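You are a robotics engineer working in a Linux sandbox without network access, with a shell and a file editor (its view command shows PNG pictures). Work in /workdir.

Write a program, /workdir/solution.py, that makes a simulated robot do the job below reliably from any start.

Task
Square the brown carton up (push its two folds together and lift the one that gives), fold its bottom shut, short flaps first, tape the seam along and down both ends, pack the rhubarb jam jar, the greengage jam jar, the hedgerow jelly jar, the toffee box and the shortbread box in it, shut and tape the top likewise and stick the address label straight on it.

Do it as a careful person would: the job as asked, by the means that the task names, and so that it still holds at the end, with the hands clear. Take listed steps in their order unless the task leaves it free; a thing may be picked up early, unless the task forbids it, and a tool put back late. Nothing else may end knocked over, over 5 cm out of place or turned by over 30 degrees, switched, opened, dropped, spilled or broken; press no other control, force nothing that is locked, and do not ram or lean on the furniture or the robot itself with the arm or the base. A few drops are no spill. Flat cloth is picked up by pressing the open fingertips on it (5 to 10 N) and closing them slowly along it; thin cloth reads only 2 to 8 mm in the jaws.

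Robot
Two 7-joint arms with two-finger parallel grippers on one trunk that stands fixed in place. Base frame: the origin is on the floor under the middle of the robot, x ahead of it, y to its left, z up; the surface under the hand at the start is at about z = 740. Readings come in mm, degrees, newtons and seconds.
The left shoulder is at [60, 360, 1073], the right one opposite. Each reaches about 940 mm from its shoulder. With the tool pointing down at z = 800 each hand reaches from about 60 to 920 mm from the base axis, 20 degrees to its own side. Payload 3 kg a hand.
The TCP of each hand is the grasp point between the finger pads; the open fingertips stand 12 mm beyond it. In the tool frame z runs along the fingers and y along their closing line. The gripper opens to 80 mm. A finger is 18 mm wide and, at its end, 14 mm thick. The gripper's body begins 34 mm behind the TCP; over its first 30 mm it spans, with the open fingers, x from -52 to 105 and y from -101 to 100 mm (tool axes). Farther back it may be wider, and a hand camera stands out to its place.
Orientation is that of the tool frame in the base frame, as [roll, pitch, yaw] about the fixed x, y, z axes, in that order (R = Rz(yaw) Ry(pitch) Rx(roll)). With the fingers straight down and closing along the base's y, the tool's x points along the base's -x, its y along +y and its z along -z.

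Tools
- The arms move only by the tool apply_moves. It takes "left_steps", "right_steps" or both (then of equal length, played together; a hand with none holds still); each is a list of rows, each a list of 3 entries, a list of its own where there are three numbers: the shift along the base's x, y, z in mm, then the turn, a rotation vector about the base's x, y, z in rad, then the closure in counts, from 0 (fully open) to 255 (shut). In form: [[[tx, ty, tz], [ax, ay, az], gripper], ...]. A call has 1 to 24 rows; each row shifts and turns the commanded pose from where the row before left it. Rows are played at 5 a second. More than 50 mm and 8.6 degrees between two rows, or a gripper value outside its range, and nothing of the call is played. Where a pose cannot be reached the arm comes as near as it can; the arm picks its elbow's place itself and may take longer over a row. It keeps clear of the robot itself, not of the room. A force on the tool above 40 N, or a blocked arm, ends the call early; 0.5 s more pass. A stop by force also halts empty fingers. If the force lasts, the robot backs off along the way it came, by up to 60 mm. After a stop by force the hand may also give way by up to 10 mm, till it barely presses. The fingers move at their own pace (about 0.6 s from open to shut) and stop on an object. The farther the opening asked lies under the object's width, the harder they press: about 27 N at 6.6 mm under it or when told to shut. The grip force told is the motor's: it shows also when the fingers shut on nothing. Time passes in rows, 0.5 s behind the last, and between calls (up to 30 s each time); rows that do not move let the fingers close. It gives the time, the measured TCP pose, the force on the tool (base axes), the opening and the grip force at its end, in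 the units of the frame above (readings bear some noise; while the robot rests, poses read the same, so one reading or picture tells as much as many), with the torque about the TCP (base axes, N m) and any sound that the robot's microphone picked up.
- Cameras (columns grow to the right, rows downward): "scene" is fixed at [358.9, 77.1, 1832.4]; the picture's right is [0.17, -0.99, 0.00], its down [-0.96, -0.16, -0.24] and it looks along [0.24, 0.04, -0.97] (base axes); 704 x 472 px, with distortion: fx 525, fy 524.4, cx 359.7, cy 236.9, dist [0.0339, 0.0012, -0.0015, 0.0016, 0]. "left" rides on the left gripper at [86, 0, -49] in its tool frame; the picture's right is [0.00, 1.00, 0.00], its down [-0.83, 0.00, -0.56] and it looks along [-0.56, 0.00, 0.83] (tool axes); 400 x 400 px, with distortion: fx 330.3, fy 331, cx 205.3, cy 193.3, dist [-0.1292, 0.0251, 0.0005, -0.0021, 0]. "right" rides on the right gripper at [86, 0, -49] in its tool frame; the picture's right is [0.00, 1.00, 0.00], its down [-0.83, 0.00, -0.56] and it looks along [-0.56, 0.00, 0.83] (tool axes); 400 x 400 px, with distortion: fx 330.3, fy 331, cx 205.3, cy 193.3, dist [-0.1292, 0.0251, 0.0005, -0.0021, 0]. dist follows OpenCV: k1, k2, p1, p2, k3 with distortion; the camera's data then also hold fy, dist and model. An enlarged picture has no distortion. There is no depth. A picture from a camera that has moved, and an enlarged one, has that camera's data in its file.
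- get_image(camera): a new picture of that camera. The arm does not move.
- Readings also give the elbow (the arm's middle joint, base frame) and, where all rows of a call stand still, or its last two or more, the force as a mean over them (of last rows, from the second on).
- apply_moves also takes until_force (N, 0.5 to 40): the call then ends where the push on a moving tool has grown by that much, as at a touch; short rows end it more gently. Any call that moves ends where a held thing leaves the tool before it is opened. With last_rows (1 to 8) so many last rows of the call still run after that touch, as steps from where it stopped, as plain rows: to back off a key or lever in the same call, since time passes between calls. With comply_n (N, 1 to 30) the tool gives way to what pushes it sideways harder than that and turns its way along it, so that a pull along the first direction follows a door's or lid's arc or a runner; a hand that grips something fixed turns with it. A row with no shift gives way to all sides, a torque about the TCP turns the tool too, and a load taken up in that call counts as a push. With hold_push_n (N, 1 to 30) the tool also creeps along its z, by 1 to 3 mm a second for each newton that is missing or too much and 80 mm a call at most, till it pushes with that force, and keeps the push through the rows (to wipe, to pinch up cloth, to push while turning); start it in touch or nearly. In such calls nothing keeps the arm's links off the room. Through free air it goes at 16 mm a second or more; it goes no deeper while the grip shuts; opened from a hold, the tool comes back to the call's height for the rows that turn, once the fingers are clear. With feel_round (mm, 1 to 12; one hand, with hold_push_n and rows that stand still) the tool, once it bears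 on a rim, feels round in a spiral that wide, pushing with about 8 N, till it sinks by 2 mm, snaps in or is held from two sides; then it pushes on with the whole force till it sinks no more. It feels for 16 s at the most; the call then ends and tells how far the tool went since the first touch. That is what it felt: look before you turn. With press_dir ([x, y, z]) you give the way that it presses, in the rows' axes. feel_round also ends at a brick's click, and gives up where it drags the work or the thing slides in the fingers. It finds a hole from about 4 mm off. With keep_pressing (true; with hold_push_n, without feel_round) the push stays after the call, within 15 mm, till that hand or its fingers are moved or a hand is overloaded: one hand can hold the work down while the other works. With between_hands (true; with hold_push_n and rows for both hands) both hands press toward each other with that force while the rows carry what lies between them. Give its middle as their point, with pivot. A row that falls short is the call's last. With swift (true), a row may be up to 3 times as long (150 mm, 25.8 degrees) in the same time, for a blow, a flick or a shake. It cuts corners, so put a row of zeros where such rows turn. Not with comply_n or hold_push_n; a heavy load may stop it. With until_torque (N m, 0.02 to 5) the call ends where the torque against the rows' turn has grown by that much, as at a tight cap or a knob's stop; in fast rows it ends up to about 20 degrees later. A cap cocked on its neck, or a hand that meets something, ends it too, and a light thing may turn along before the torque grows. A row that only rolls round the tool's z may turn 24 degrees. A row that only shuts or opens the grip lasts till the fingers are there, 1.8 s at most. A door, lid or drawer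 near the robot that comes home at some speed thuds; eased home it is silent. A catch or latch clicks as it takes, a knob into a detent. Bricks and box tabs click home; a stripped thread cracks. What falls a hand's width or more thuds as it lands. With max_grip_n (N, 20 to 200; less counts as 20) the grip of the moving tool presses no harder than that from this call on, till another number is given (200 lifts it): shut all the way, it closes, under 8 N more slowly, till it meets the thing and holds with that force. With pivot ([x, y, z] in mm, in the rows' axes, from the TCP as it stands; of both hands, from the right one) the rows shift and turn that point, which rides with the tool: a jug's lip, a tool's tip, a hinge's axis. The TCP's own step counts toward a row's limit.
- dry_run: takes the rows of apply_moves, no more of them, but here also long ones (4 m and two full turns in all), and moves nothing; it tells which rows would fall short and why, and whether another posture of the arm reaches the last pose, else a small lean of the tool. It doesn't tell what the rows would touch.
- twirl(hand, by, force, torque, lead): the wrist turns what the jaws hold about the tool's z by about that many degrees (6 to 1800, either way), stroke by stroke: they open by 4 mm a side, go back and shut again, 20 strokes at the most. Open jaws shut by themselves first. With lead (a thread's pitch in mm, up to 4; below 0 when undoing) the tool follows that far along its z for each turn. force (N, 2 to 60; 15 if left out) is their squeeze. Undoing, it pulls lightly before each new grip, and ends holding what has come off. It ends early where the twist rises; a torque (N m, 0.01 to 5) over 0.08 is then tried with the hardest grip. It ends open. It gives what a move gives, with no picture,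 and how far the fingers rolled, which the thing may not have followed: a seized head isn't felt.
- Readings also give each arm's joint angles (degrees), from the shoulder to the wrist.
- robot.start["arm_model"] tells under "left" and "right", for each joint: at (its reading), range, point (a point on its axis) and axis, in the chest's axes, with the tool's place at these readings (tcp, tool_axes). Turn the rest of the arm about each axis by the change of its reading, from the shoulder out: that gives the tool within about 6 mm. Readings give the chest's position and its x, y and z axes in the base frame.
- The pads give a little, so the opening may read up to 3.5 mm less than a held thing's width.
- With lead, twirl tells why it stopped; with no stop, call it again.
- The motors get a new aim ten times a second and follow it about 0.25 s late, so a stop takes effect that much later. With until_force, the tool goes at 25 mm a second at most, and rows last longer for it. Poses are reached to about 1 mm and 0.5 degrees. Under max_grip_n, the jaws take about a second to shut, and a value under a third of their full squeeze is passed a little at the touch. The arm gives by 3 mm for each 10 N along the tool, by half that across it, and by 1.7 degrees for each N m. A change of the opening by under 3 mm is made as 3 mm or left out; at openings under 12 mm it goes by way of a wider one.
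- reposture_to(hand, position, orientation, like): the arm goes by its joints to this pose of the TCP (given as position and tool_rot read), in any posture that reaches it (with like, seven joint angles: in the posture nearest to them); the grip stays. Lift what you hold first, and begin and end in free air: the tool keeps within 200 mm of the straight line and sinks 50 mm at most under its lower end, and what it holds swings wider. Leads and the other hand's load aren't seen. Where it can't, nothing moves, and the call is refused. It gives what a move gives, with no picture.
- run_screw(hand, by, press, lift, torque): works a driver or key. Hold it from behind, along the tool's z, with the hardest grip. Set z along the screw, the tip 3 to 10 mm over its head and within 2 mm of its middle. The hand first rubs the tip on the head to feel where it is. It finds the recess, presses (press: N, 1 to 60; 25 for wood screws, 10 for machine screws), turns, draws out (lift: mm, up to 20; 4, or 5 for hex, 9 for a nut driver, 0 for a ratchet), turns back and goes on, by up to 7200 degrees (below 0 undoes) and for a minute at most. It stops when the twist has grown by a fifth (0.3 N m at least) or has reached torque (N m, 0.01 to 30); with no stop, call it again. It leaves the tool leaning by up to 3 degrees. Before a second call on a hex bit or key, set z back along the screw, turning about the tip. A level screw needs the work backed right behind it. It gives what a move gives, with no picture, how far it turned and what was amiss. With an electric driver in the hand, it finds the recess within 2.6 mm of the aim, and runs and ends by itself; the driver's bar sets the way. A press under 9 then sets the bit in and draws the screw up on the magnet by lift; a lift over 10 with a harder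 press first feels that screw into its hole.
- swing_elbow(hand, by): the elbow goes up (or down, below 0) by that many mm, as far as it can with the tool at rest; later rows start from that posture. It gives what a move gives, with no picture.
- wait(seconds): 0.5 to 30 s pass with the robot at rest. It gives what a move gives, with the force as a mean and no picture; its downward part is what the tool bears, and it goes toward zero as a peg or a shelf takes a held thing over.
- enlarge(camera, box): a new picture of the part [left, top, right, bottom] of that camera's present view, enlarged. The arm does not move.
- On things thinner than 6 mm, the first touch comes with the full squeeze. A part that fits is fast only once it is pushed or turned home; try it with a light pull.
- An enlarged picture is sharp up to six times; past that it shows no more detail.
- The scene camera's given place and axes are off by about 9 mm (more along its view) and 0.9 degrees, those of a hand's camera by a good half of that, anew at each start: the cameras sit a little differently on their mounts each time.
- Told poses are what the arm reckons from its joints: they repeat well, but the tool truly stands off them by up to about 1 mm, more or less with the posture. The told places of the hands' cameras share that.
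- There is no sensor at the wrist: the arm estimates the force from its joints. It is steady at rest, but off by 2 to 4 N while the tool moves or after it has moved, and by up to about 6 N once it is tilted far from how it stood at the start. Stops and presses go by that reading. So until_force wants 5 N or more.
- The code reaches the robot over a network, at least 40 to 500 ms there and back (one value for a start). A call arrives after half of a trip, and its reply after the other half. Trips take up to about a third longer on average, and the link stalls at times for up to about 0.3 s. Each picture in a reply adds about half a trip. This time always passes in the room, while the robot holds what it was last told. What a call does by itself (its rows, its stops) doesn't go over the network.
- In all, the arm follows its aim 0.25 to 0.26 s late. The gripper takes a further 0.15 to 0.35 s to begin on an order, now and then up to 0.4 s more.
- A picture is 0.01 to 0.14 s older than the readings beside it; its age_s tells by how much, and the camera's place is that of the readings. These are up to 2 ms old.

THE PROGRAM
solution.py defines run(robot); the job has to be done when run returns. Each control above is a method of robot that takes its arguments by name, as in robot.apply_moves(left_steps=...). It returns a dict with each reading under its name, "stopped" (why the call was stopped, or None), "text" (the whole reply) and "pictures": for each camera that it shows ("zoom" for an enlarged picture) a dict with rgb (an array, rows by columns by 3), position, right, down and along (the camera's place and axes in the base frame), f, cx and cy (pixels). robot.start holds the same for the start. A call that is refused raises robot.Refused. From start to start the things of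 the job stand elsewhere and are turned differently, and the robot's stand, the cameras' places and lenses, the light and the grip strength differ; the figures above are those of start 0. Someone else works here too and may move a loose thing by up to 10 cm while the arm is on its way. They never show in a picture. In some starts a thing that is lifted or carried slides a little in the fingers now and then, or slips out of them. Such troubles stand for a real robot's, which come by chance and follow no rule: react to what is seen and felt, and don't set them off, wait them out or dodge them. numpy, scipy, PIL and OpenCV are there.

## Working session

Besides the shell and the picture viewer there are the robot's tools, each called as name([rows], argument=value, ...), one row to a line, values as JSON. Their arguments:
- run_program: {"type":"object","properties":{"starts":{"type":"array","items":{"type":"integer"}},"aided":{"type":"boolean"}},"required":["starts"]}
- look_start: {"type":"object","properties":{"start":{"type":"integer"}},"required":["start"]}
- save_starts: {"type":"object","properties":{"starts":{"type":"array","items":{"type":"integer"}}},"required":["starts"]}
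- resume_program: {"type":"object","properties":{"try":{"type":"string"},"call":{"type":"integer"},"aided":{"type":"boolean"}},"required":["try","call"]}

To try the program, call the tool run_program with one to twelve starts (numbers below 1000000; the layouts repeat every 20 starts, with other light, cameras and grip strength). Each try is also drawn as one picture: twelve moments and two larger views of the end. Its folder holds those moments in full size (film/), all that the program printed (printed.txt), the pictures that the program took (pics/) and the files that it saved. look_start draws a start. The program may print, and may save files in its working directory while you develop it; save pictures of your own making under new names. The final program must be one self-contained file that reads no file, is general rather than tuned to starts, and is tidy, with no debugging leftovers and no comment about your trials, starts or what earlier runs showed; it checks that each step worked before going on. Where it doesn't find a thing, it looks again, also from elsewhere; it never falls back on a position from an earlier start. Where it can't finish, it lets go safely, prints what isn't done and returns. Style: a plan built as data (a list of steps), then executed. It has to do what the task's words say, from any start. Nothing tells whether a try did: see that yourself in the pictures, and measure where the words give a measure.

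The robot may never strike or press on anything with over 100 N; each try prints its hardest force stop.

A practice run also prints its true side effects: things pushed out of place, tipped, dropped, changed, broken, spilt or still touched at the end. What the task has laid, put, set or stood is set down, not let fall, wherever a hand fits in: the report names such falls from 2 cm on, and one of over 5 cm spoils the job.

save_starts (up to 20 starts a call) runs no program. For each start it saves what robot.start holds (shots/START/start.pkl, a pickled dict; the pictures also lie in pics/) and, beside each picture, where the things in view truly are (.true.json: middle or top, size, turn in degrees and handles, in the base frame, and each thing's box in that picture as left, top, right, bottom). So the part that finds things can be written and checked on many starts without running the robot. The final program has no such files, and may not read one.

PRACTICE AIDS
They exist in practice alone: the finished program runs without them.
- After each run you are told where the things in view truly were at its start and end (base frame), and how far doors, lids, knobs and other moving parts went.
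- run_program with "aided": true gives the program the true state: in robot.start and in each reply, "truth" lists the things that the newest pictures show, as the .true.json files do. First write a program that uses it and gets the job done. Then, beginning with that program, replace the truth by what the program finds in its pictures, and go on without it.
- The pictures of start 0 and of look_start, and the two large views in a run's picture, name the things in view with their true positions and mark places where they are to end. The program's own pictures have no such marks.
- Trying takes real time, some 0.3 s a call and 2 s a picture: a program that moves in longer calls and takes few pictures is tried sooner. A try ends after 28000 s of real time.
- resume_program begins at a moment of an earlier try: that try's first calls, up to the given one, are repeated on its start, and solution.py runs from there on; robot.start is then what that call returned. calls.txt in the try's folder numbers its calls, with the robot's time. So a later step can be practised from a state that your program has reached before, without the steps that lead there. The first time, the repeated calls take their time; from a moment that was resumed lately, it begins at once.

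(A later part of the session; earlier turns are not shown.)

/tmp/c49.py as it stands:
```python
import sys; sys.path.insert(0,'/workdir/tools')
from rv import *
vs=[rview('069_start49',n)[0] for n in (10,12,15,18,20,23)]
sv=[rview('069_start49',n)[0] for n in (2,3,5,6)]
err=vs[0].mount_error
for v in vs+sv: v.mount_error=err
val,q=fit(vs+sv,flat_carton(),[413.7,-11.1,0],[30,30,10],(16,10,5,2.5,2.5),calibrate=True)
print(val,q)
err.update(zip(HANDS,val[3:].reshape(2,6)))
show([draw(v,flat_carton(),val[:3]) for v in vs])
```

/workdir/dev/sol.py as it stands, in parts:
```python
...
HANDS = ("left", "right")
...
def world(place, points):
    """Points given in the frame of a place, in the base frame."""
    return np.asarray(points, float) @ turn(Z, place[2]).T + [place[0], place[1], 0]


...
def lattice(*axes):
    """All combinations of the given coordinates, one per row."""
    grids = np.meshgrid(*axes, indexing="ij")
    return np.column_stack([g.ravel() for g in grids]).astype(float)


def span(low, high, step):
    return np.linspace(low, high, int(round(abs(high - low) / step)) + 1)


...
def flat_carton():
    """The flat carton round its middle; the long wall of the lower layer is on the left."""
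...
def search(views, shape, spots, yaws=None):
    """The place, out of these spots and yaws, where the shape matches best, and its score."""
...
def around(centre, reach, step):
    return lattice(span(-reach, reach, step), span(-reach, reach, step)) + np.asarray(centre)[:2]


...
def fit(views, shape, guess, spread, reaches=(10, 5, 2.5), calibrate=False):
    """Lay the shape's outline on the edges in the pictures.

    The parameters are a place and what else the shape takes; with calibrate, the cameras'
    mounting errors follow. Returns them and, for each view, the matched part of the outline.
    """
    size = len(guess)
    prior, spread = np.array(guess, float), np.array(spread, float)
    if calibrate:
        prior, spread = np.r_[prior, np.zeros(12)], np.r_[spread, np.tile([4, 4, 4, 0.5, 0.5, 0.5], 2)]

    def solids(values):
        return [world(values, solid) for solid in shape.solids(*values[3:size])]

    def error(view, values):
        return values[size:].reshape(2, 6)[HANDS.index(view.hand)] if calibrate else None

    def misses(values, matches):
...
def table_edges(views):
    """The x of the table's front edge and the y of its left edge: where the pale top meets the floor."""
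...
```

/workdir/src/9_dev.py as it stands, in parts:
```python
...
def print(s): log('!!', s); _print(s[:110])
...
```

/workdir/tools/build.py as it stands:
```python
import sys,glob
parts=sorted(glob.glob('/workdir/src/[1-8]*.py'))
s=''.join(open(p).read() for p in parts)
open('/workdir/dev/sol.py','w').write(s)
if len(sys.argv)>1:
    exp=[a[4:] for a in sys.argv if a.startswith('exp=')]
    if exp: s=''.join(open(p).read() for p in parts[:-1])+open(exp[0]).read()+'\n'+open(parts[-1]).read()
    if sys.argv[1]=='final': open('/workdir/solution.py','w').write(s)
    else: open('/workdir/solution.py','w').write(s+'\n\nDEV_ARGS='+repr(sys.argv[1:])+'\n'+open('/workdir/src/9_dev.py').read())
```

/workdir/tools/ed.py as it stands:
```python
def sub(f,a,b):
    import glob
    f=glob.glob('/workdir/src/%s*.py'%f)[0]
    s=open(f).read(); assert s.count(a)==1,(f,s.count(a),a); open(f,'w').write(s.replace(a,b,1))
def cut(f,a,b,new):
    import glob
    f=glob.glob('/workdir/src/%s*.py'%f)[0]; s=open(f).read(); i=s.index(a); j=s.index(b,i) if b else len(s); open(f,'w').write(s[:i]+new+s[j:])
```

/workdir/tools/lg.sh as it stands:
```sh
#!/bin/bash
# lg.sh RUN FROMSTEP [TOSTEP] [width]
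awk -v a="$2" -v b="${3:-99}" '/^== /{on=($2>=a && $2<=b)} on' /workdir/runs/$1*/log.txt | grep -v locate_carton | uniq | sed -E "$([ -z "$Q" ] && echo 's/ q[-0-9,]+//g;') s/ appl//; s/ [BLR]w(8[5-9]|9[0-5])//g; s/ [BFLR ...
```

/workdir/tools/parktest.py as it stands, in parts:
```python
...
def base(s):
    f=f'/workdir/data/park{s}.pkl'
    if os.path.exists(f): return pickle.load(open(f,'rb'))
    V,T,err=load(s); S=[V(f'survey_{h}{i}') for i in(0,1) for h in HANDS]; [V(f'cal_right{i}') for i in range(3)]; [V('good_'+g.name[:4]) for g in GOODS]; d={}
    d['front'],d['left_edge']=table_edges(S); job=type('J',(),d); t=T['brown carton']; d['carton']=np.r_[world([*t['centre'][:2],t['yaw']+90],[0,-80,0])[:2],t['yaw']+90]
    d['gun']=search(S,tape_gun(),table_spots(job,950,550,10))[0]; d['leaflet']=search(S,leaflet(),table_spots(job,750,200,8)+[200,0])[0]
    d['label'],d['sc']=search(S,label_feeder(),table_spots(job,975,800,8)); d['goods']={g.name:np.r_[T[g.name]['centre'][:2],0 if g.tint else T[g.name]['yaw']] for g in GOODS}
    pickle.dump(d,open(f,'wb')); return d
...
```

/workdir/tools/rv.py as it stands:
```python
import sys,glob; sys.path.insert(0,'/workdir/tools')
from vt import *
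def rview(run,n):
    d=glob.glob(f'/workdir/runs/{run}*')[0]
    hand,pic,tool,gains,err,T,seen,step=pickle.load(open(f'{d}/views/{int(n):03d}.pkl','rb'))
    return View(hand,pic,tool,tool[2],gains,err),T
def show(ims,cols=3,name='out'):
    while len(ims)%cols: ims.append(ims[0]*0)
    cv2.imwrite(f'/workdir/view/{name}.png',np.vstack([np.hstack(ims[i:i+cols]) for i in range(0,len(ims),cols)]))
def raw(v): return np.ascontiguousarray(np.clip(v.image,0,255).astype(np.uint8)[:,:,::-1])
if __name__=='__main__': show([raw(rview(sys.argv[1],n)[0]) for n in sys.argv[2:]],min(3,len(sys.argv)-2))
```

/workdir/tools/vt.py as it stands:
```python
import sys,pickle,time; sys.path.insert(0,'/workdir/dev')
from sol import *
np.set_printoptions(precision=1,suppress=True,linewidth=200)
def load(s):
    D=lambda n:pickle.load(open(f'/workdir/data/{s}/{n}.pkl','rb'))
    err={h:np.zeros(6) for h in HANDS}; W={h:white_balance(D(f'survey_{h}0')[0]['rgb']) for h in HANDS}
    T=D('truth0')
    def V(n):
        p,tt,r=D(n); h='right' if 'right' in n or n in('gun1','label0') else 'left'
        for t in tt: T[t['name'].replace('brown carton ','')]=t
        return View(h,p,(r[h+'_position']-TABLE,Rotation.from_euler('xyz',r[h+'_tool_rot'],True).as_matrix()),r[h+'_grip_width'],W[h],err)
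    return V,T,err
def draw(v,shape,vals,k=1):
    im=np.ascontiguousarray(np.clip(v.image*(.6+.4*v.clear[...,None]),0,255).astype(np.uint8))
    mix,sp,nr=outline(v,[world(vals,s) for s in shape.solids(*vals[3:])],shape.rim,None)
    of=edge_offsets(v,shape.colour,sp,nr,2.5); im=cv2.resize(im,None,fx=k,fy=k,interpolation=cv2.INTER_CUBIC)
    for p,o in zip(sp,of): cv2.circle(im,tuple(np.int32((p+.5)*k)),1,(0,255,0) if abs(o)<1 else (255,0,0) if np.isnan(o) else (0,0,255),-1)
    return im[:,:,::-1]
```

View /workdir/view/out.png

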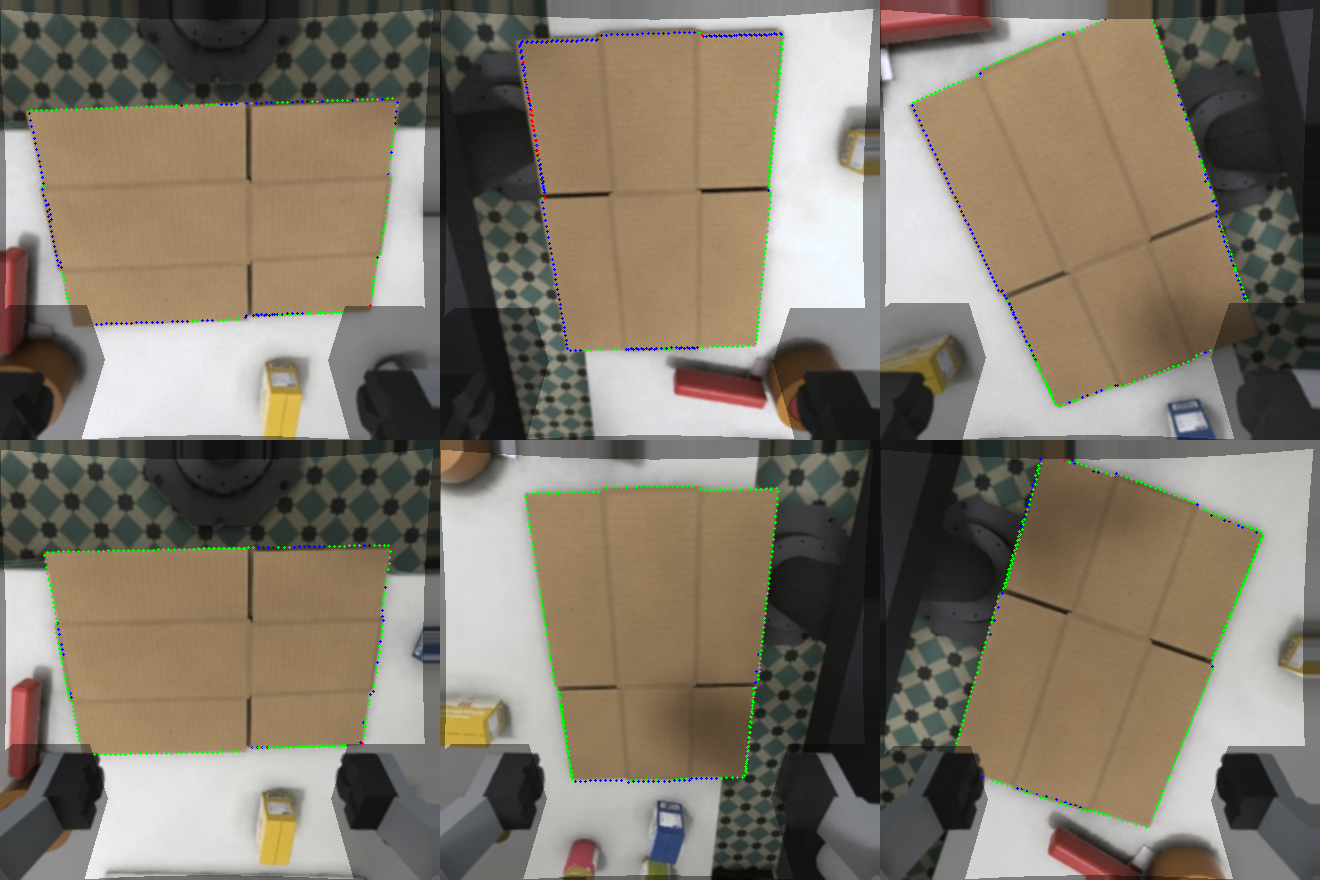

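```bash
cd /workdir; python3 - <<'E'
import sys; sys.path.insert(0,'tools')
from ed import *
sub('30','np.tile([4, 4, 4, 0.5, 0.5, 0.5], 2)','np.tile([5, 5, 10, 0.6, 0.6, 0.6], 2)')
E
python3 tools/build.py; python3 /tmp/c49.py; cat > /tmp/ev3.py <<'E'
import sys,os; sys.path.insert(0,'/workdir/tools')
from vt import *
import sol
from multiprocessing import Pool
cv2.setNumThreads(1)
def ev(s):
    V,T,err=load(s); sv=[V(f'survey_{h}{i}') for i in(0,1) for h in HANDS]; cv=[V(f'cal_{h}{i}') for h in HANDS for i in range(3)]
    f,l=table_edges(sv); spots=lattice(span(f+10,f+560,12),span(l-750,l-200,12))
    g,sc=search(sv,flat_carton(),spots); g=search(cv,flat_carton(),around(g,120,10))[0]
    v,q=fit(cv+sv,flat_carton(),g,[30,30,10],(16,10,5,2.5,2.5),calibrate=True)
    c=T['brown carton']; tp=world((*c['centre'][:2],c['yaw']+90),[0,-80,0])
    return s,100*q[:6].min(),*(v[:2]-tp[:2]),*v[3:]
S=[s for s in range(20) if os.path.exists(f'/workdir/data/{s}/cal_left0.pkl')]
with Pool(2) as p: R=np.array(p.map(ev,S))
np.set_printoptions(precision=1,suppress=True)
print(R); print(R.std(0))
E
python3 /tmp/ev3.py; grep -h "fit card" runs/06[1-9]*/log.txt | awk 'NF>20' | cut -c30-170 | sort -u | head -30
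```

```text
[414.5  -7.3   2.    5.8  -3.9  16.2  -0.2   0.    0.1  -3.5  -1.   -9.9  -0.7   0.9  -0.3] [0.9 1.  0.9 0.9 0.9 0.9 1.  1.  0.9 1. ]
[[  0.   93.1  -0.5   0.6   5.2  -3.2  -4.5   0.2   0.1   0.3  -0.1   2.5 -10.1   0.2   0.    0. ]
 [  1.   88.4   2.1  -0.5   0.6  -0.9  -5.2   0.1   0.1   0.6  -5.7   8.5   2.1   0.3   0.    0.7]
 [  2.   91.2   1.3  -0.8   5.1  -0.5  14.3  -0.3  -0.5   0.1  -4.1   0.6   1.7   0.3   0.3   0.2]
 [  3.   84.2   0.3  -1.    0.4  -2.4   5.3   0.1  -0.2   0.8   0.7  -1.6   6.2  -0.2  -0.2  -0. ]
 [  4.   89.8  -0.   -1.7   8.5  -3.2   1.8  -0.3  -0.4  -0.6  -1.5  -4.    1.5   0.1  -0.    0.3]
 [  5.   93.2   0.   -1.8  -2.3   0.1   1.1  -0.3   0.1  -0.1  -1.4  -2.7  11.2  -0.1   0.2  -0.2]
 [  6.   81.    1.1  -0.5   2.2   1.9   5.8   0.7  -0.3   0.5   2.8  -3.4  16.3  -0.4  -0.4   0.1]
 [  7.   93.3  -0.    1.3  -1.3  -6.8  11.5  -0.3   0.1  -0.5   2.4   1.7  12.4   0.    0.1   0. ]
 [  8.   88.7  -0.1  -0.9  -0.8   6.9  -1.1   0.4   0.3   0.1   0.4   1.3   1.7  -0.    0.2  -0.5]
 [  9.   94.   -1.7  -0.2   3.2   0.   11.7   0.    0.1  -0.8   7.3  -7.    5.1   0.4  -0.2  -0.1]
 [ 10.   86.4   0.1  -0.5   5.6  -2.4  -6.4  -0.2  -0.4   0.4  -1.1  -2.5  -3.5   0.2   0.2   0.3]
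 [ 11.   84.1  -1.2  -1.3   5.3   0.4   9.2  -0.3   0.   -0.4  -4.6  -4.7  15.2   0.1   0.    0.3]
 [ 12.   90.1   1.    0.2  -1.5  -1.3  -7.    0.1   0.4  -0.5   2.6  -4.2  -9.2  -0.1   0.1   0.4]
 [ 13.   93.1  -0.5  -1.3   3.7   5.5  -6.1  -0.2  -0.4  -0.2   1.6  -3.5   6.5  -0.2   0.1  -0.2]
 [ 14.   86.8  -0.5  -0.1   4.2   1.4   0.6   0.4  -0.1   0.   -5.5   2.7   5.7  -0.3   0.1   0.4]
 [ 15.   91.9   1.2  -0.9  -2.   -2.1  -0.1  -0.3  -0.4   0.3   2.3  -2.7  -2.   -0.1  -0.2  -0.2]
 [ 16.   70.4   1.9   0.5   3.5  -1.9   8.2  -0.1  -0.6  -0.4  -2.9  -3.8  -3.4   0.1  -0.4   0.1]
 [ 17.   95.2   0.5   0.5  -1.8   4.6  -6.    0.2   0.8   0.3  -0.6   3.2   3.1  -0.3  -0.4   0.1]
 [ 18.   96.    0.8   0.8   0.7   6.4  -2.9  -0.7  -0.2   0.9  -0.5   2.4   3.4   0.   -0.   -0.8]
 [ 19.   87.8  -0.2  -0.5  -2.1   5.6  10.4   0.4   0.2  -0.2   6.5   2.9  -3.5  -0.4  -0.4  -0.2]]
[5.8 5.8 1.  0.8 3.2 3.6 6.8 0.3 0.3 0.5 3.5 3.7 7.1 0.2 0.2 0.3]
   90.   90.   90.   90. ] -> [507.5 105.5  -1.4  84.1 122.1  89.5  86. ] [76 88]
   90.   90.   90.   90. ] -> [534.4 137.4  -0.8  81.4 126.   85.   95. ] [52 76]
   90.   90.   90.   90. ] -> [567.9 114.5  -0.7  64.3  89.1  83.9  89. ] [68 58]
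 ] -> [390.4 -62.1   0.5   5.6   2.1   5.6  -0.3  -0.4   0.1  -3.   -2.1   1.9   0.3  -0.5  -0.2] [ 90  99  95  88  95  92  96  97 100 100]
 ] -> [403.9  71.4  11.    4.4  -3.1   0.5  -0.4  -0.4   0.1  -4.6  -3.1   4.    0.    0.    0.1] [92 97 91 93 98 93 85 96 87 98]
 ] -> [414.5  -7.4   2.1   1.9  -0.8  12.    0.2   0.5  -0.2  -3.5  -1.3 -10.   -0.7   0.9  -0.4] [ 85  45  80  90  96  91  86  97 100  99]
 ] -> [414.5  -7.5   2.2   4.4   0.4  12.    0.3   0.2  -0.2  -2.6  -2.  -10.1  -0.8   0.8  -0.5] [ 81  42  82  97  96  91  84  96 100  99]
 ] -> [505.1   2.3  -1.8  -1.9   0.5   0.8  -0.3   0.1   0.   -0.5  -2.5  11.2  -0.1   0.1  -0.2] [95 99 97 97 96 92 90 92 86 92]
 ] -> [505.2   3.7  -1.8   7.4   0.5   8.    0.1  -0.1  -0.2   1.3  -1.7  -0.1  -0.    0.2  -0. ] [90 98 95 99 98 95 83 92 89 91]
 ] -> [507.2   3.6  19.4  -1.3  -0.3  -3.2   0.2   0.4  -0.6  -3.6  -1.1  -0.9   0.1  -0.5  -0.4] [94 94 95 95 99 97 92 96 94 90]
 ] -> [507.6   9.9  -6.2   7.9  -3.3   2.2  -0.3  -0.4  -0.6  -1.9  -3.2   1.5   0.1   0.    0.3] [92 99 88 98 98 90 88 93 88 97]
 ] -> [568.4 157.9 -19.3   0.6  -1.5  -3.7   0.    0.1  -0.4  -3.4  -0.2   0.6   0.    0.    0. ] [ 94  92  84  97  96  88  97  90  94 100]
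 ] -> [568.6 157.8 -19.3   1.1  -1.5  -3.5   0.    0.   -0.4  -3.7   0.1   0.7   0.    0.1   0. ] [90 94 89 97 97 90 97 94 91 98]
 ] -> [594.9 -85.7  -0.    3.4   1.   -9.8  -0.   -0.7   0.4  -2.1  -0.3   6.3   0.3   0.3  -0.4] [94 98 81 97 89 92 94 93 96 91]
 ] -> [596.2  38.4  14.9   4.8  -3.7  -4.6   0.2   0.1   0.3  -0.1   2.8 -10.2   0.2   0.   -0. ] [95 96 93 94 94 95 93 95 88 99]
 ] -> [641.9  81.6   0.4   0.8  -0.5  -5.2   0.2   0.1   0.5  -5.3   7.7   2.3   0.2   0.    0.7] [94 98 93 93 90 91 92 85 84 83]
3   0.    0.    0.    0. ] -> [500.7 170.3  90.6   0.1  -1.   -1.3   0.1] [22 71 51 88]
3  90.   90.   90.   90. ] -> [573.4 109.3   4.4  80.3  84.2  89.3  84. ] [52 52]
4   0.    0.    0.    0. ] -> [505.1 177.4  90.9   0.1   0.7  -0.2   1. ] [44 85]
4   0.    0.    0.    0. ] -> [505.1 177.4  90.9   0.1   0.8  -0.2   1. ] [44 85]
5  65.   65.  -84.  -84. ] -> [545.  103.6  -1.8  69.9  29.  -83.7 -84. ] [84 94]
5  90.   90.   90.   90. ] -> [537.9 110.5  -0.4  82.2 126.   85.2  89. ] [71 63]
6   0.    0.    0.    0. ] -> [500.7 170.1  90.6   0.4  -0.6  -1.3   0.1] [25 69 49 88 53 68]
7   0.    0.    0.    0. ] -> [498.8 127.7  90.   -1.9   1.    0.9  -0. ] [68 82]
7  90.   90.   90.   90. ] -> [537.6 107.1   1.9  83.3 126.   88.6  86. ] [82 88]
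8  90.   90.   90.   90. ] -> [558.7 108.8   1.6  67.8  88.9  84.3  90. ] [48 50]
```

```bash
cd /workdir; for r in 069_start42 069_start57 061_start0 061_start4 068_start0 067_start45; do echo $r; tools/lg.sh $r 6 7 200 | grep -E "square_up|overbend|fit" | tail -11; done
```

```text
069_start42
105 square_up:1052 |l 574,179,16 F1,2,-1 w55 |r 576,-41,177 F-2,-6,1 w80 (575,47,747 y-89.0 t3) 
106 square_up:1053 |l 574,178,26 F0,0,-1 w55 (575,46,742 y-90.0 t0) 
107 square_up:1055 |l 574,99,26 F0,1,-1 w55 |r 576,-121,177 F-0,-2,-1 w80 (575,-34,742 y-90.0 t0) 
108 square_up:1056 |r 576,-119,171 F-2,-4,4 w80 (575,-33,742 y-90.0 t0) 
109 square_up:1057 |l 573,238,272 F2,-2,0 w55 (576,-32,742 y-90.0 t0) 
110 overbend:1016 |r 575,-3,141 F-1,-2,1 w80 (576,-31,742 y-90.0 t0) Bw50 Lw130 Rw130 
111 overbend:1017 wait (576,-31,742 y-90.0 t0) Bw50 Lw130 Rw130 
112 overbend:1018 |r 576,-133,191 F-1,0,-2 w80 (576,-31,742 y-90.0 t0) Bw100 Lw80 Rw80 
 fit card [574.1 -41.3 0.1 85. ] -> [574.6 -31.1 0.2 80.6] [74 89]
 fit card [574.6 -40.5 90.2 0. 0. 0. 0. ] -> [575.2 -40.3 89.9 0.3 1.3 0.5 0.5] [73 87]
 fit card [582.6 -40.5 90.2 0. 0. 0. 0. ] -> [575.2 -40.3 89.9 0.4 1.3 0.6 0.5] [73 87]
069_start57
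101 square_up:1052 |l 501,397,16 F-1,1,2 w55 |r 503,177,177 F0,-4,-0 w80 (503,265,746 y-89.0 t2) 
102 square_up:1053 |l 501,396,25 F1,2,-2 w55 (503,263,749 y-89.0 t3) 
103 square_up:1055 |l 502,316,26 F2,2,1 w55 |r 504,97,177 F-0,-1,1 w80 (504,184,742 y-90.0 t0) 
104 square_up:1056 |r 504,99,172 F0,-3,4 w80 (504,185,742 y-90.0 t0) 
105 square_up:1057 |l 501,455,271 F2,-1,1 w55 (503,185,742 y-90.0 t0) 
106 overbend:1016 |r 503,214,141 F0,-0,2 w80 (503,189,742 y-90.0 t0) Bw50 Lw130 Rw130 
107 overbend:1017 wait (503,189,742 y-90.0 t0) Bw50 Lw130 Rw130 
108 overbend:1018 |r 503,85,192 F-0,1,-1 w80 (503,188,742 y-90.0 t0) Bw100 Lw80 Rw80 
 fit card [502.8 176.1 0.1 85. ] -> [502.8 186.7 0.4 80.5] [64 90]
 fit card [502.9 177.3 90.4 0. 0. 0. 0. ] -> [505.1 177.4 90.9 0.1 0.8 -0.2 1. ] [44 85]
 fit card [510.9 177.3 95.4 0. 0. 0. 0. ] -> [505.1 177.4 90.9 0.1 0.7 -0.2 1. ] [44 85]
061_start0
101 square_up:1019 |l 601,349,15 F-2,3,-2 w55 |r 600,129,176 F0,-1,1 w80 (601,219,747 y-90.0 t2) 
102 square_up:1020 |l 600,349,25 F-1,2,-1 w55 (602,216,750 y-90.0 t4) 
103 square_up:1022 |l 601,269,26 F-0,3,1 w55 |r 600,49,178 F2,-1,1 w80 (602,136,743 y-91.0 t0) 
104 square_up:1023 |r 600,52,171 F1,-4,6 w80 (602,137,742 y-91.0 t0) 
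105 square_up:1024 |l 600,408,272 F0,0,-0 w55 (602,137,742 y-91.0 t0) 
106 overbend:995 |r 599,166,142 F-1,-0,2 w80 (602,138,742 y-91.0 t0) Bw50 Lw130 Rw130 
107 overbend:996 wait (602,138,742 y-91.0 t0) Bw50 Lw130 Rw130 
108 overbend:997 |r 599,38,192 F-1,-1,1 w80 (602,138,742 y-91.0 t0) Bw99 Lw81 Rw81 
 fit card [600.5 128.7 -0.2 85. ] -> [601.5 139.9 -0.4 81.4] [74 81]
 fit card [601.4 131.3 89.6 0. 0. 0. 0. ] -> [603. 133. 89.8 -1.1 1.9 -0.6 1.5] [64 79]
 fit card [609.4 131.3 84.6 0. 0. 0. 0. ] -> [603. 133. 89.8 -1. 1.9 -0.6 1.5] [64 80]
061_start4
115 square_up:1020 |l 526,284,26 F2,2,-1 w55 (525,152,743 y-89.0 t1) 
116 square_up:1022 |l 525,204,26 F1,4,0 w55 |r 526,-17,176 F0,-1,1 w80 (526,72,743 y-90.0 t1) 
117 square_up:1023 |r 527,-15,171 F-0,-4,6 w80 (526,72,742 y-90.0 t0) 
118 square_up:1024 |l 525,343,271 F-0,-0,-3 w55 (526,72,742 y-90.0 t0) 
119 overbend:995 |r 526,100,142 F-3,-1,2 w80 (526,73,742 y-90.0 t0) Bw50 Lw130 Rw130 
120 overbend:996 wait (526,73,742 y-90.0 t0) Bw50 Lw130 Rw130 
121 overbend:997 |r 526,-28,191 F-2,2,-0 w80 (526,73,742 y-90.0 t0) Bw99 Lw81 Rw81 
 fit card [525.5 63.7 0.2 85. ] -> [525.7 72.1 0.3 81.7] [71 82]
 fit card [517.5 79.7 0.2 85. ] -> [525.7 72.1 0.3 81.7] [71 82]
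 fit card [525.7 63.8 90.3 0. 0. 0. 0. ] -> [527.8 62.5 90.8 -1.8 1.4 0.1 0.7] [64 78]
 fit card [533.7 63.8 95.3 0. 0. 0. 0. ] -> [527.8 62.5 90.8 -1.8 1.4 0.1 0.7] [64 78]
068_start0
067_start45
109 square_up:1496 |l 502,240,112 F0,1,0 w55 |r 502,-146,120 F-0,-0,1 w80 (502,103,742 y-90.0 t0) Bw178 
```

```bash
cd /workdir; rm -f view/out.png; cat > /tmp/pl.py <<'E'
import sys; sys.path.insert(0,'/workdir/tools')
from rv import *
ims=[]
for run in ('069_start42','069_start57'):
    for f in sorted(glob.glob(f'/workdir/runs/{run}/views/*.pkl')):
        r=pickle.load(open(f,'rb'))
        if r[7] in (26,29):
            n=int(f[-7:-4]); v,T=rview(run,n); ims.append(raw(v)); print(run,n,r[7],r[2][0],r[2][2])
show(ims,3)
E
python3 /tmp/pl.py; tools/lg.sh 069_start42 26 30 200
```

```text
069_start42 428 26 [ 686.2 -504.2  231.7] 80.0
069_start42 434 26 [ 676.4 -519.3  229.7] 0.3
069_start42 452 29 [542.1  15.5 280.8] 79.7
069_start57 444 26 [ 545.6 -316.1  232.3] 80.0
069_start57 450 26 [ 535.3 -328.9  229.4] 0.3
069_start57 468 29 [540.1  73.5 280.6] 80.0
== 26 peel the label off @426 t=1045 
427 peel_label:1459 |l 451,402,370 F1,0,1 w80 |r 686,-504,232 F0,1,0 w80 (543,153,792 y0.0 t90) Ft90 Lt90 
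 fit white [ 684.4 -514.7 -3. ] -> [ 685.6 -519.4 0. ] [98]
429 peel_label:1466 repo |r 685,-519,240 F-2,-2,2 w80 (543,153,792 y0.0 t90) Ft90 Lt90 
430 peel_label:1467 |r 641,-519,89 F-3,-1,1 w50 (543,153,792 y0.0 t90) Ft90 Lt90 
 moved address label 685,-520,815 -> 687,-520,824 t0 seen 430
431 peel_label:1469 |r 649,-519,112 F-5,-1,1 w50 (543,153,792 y0.0 t90) Ft90 Lt90 
432 peel_label:1470 |r 650,-520,111 F-4,-1,1 w0 <addr 0,-27,47 t8> (543,153,792 y0.0 t90) Ft90 Lt90 
433 peel_label:1471 |r 676,-519,230 F-2,-1,-2 w0 <addr 0,6,58 t59> (543,153,792 y0.0 t90) Ft90 Lt90 
 est [542.6 70.5 -0.1]
== 27 lay the label on @434 t=1069 
435 lay_label:1483 |r 697,-520,291 F-2,-2,-1 w0 <addr 0,5,58 t58> (543,153,792 y0.0 t90) Ft90 Lt90 
436 lay_label:1484 repo |r 515,32,290 F-2,-3,1 w0 <addr -1,8,59 t51> (543,153,792 y0.0 t90) Bt90 Ft90 Lt90 Rt90 
437 lay_label:1485 |r 516,33,184 F-4,-1,1 w0 <addr -1,3,59 t46> (543,153,792 y0.0 t90) Bt90 Ft90 Lt90 Rt90 
438 lay_label:1486 |r 496,33,135 F-3,-2,3 w0 <addr -1,-30,46 t3> (540,153,792 y0.0 t90) Bt90 Ft90 Lt90 Rt90 
439 lay_label:1488 |r 496,34,135 F-3,-2,2 w12 (540,153,792 y-1.0 t90) Bt90 Ft90 Lt90 Rt90 
 moved address label 545,34,857 -> 541,34,845 t0 seen 439
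440 lay_label:1489 |r 473,33,135 F-1,-2,0 w12 (540,153,792 y-1.0 t90) Bt90 Ft90 Lt90 Rt90 
441 lay_label:1490 |r 452,33,194 F-2,-1,1 w12 (540,153,792 y-1.0 t90) Bt90 Ft90 Lt90 Rt90 
 est [542.6 70.5 -0.1]
== 28 press the label down @441 t=1085 
442 press_label:1498 |r 581,33,139 F-1,-2,0 w9 (540,153,792 y-1.0 t90) Bt90 Ft90 Lt90 Rt90 
443 press_label:1499 |r 581,33,118 F0,-4,9 w9 (540,153,792 y-1.0 t90) Bt90 Ft90 Lt90 Rt90 
444 press_label:1500 |r 580,33,139 F0,-1,-0 w9 (540,153,792 y-1.0 t90) Bt90 Ft90 Lt90 Rt90 
445 press_label:1498 |r 542,33,139 F1,-1,-0 w9 (540,153,792 y-1.0 t90) Bt90 Ft90 Lt90 Rt90 
446 press_label:1499 |r 543,33,118 F-3,-3,11 w9 (540,153,792 y-1.0 t90) Bt90 Ft90 Lt90 Rt90 
447 press_label:1500 |r 543,33,138 F-1,0,-2 w9 (540,153,792 y-1.0 t90) Bt90 Ft90 Lt90 Rt90 
448 press_label:1498 |r 504,33,138 F0,-1,0 w9 (540,153,792 y-1.0 t90) Bt90 Ft90 Lt90 Rt90 
449 press_label:1499 |r 505,33,118 F-2,-2,11 w8 (540,153,792 y-1.0 t90) Bt90 Ft90 Lt90 Rt90 
450 press_label:1500 |r 505,33,139 F-1,-1,-1 w9 (540,153,792 y-1.0 t90) Bt90 Ft90 Lt90 Rt90 
 est [542.6 70.5 -0.1]
== 29 check the label @450 t=1099 
451 check_label:1506 |r 542,16,281 F-2,3,1 w80 (540,153,792 y-1.0 t90) Bt90 Ft90 Lt90 Rt90 
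 fit white [541.1 34. -3. ] -> [541.8 33.9 -0.4] [100]
 est [542.6 70.5 -0.1]
== 30 clear the hands @452 t=1101 
453 clear_hands:1515 |l 451,401,371 F1,1,-0 w80 |r 450,-400,369 F0,1,-1 w80 (540,153,792 y-1.0 t90) Ft90 Lt90 
 est [542.6 70.5 -0.1]
!! The carton is packed, taped and labelled.
```

View /workdir/view/out.png

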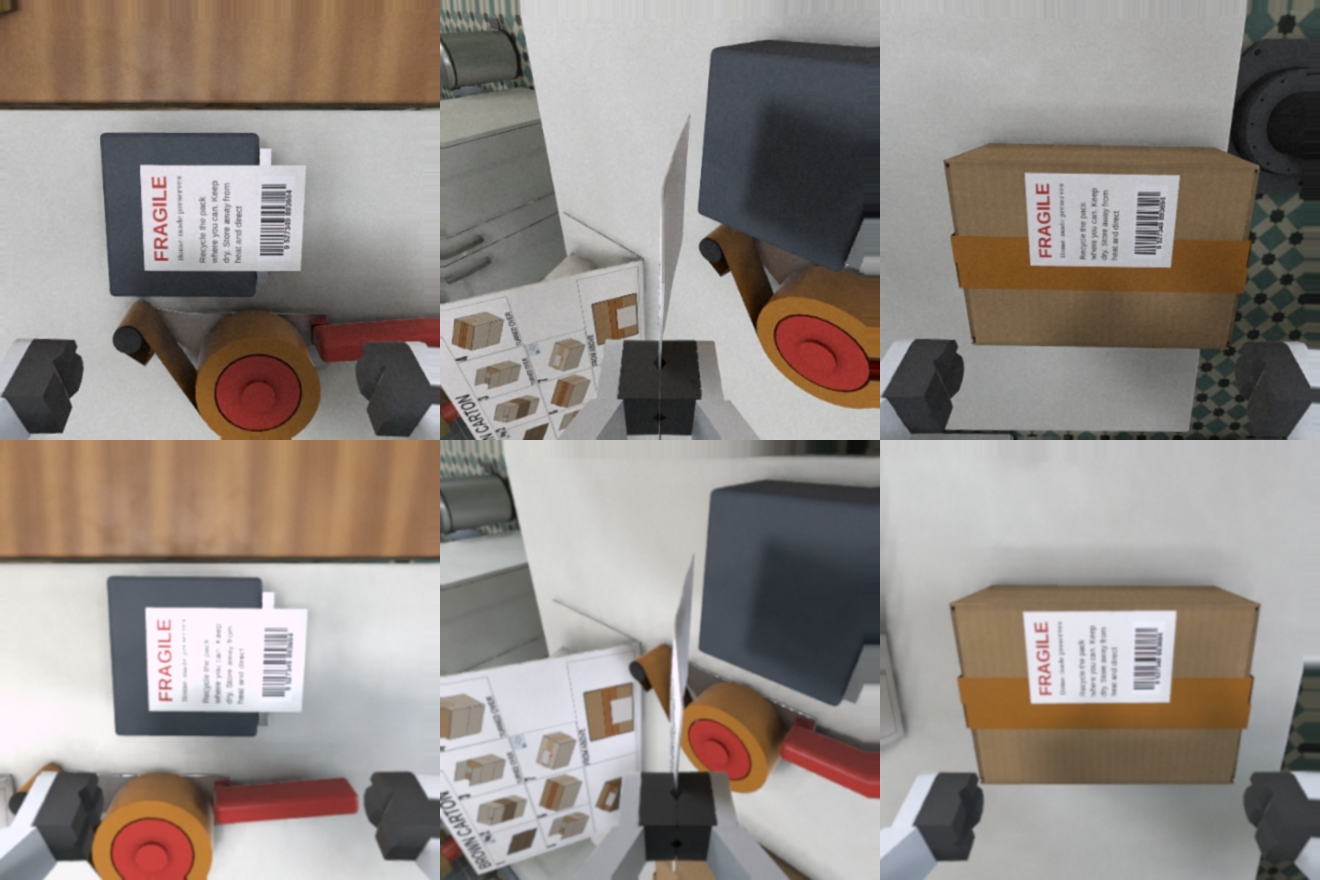

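```bash
cd /workdir; cat tools/ed.py; cat tools/build.py; grep -n "locate_carton\|lying_tube\|Shape(" src/*.py | cut -c1-170
```

```text
def sub(f,a,b):
    import glob
    f=glob.glob('/workdir/src/%s*.py'%f)[0]
    s=open(f).read(); assert s.count(a)==1,(f,s.count(a),a); open(f,'w').write(s.replace(a,b,1))
def cut(f,a,b,new):
    import glob
    f=glob.glob('/workdir/src/%s*.py'%f)[0]; s=open(f).read(); i=s.index(a); j=s.index(b,i) if b else len(s); open(f,'w').write(s[:i]+new+s[j:])
import sys,glob
parts=sorted(glob.glob('/workdir/src/[1-8]*.py'))
s=''.join(open(p).read() for p in parts)
open('/workdir/dev/sol.py','w').write(s)
if len(sys.argv)>1:
    exp=[a[4:] for a in sys.argv if a.startswith('exp=')]
    if exp: s=''.join(open(p).read() for p in parts[:-1])+open(exp[0]).read()+'\n'+open(parts[-1]).read()
    if sys.argv[1]=='final': open('/workdir/solution.py','w').write(s)
    else: open('/workdir/solution.py','w').write(s+'\n\nDEV_ARGS='+repr(sys.argv[1:])+'\n'+open('/workdir/src/9_dev.py').read())
src/20_things.py:25:    return Shape("card", lambda: solids, 0, on, border(142, 206, 10, 30), span(-90, 85, 5))
src/20_things.py:28:def lying_tube():
src/20_things.py:37:    return Shape("card", solids, 0, on, border(160, 145, 165, 30), span(-30, 30, 5))
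src/20_things.py:52:    return Shape("card", solids, 0, on, border(220, 190, hinge, 40), span(-30, 30, 5))
src/20_things.py:57:    return Shape("gold", lambda: [ring(22.7, [52, 62])], 61, on, ring(32, [62], count=16), [0])
src/20_things.py:63:    return Shape(colour, lambda: [solid], height - 1, on, border(half + 7, 27, height), span(-90, 80, 10))
src/20_things.py:71:    return Shape("red", lambda: solids, 0, on, off, span(-180, 174, 6))
src/20_things.py:76:    return Shape("white", lambda: [solid], 0, border(53, 34, height, 8), border(62, 43, height, 8), span(-24, 24, 3))
src/20_things.py:83:    return Shape("dark", None, 0, on, off, span(-30, 30, 6))
src/20_things.py:95:    return Shape("ink", None, 0, sheet(drawings), sheet(paper), span(-24, 24, 3))
src/50_find.py:121:def locate_carton(job, shape, extras=(), hands=HANDS, proper=lambda: True, complaint="the carton is not as it should be"):
src/60_carton.py:20:        locate_carton(job, flat_carton())
src/60_carton.py:97:        angle = locate_carton(job, lying_tube(), [85])[0]
src/60_carton.py:149:    locate_carton(job, shape, angles, hands, proper, complaint)
src/60_carton.py:155:        locate_carton(job, lying_tube(), [87])
src/70_tape.py:71:        locate_carton(job, standing_carton(hinge, SHUT_FLAPS), SHUT_FLAPS)
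src/9_dev.py:50:_loc = locate_carton
src/9_dev.py:51:def locate_carton(job, shape, extras=(), hands=HANDS, proper=None, complaint='the carton is not as it should be'):
```

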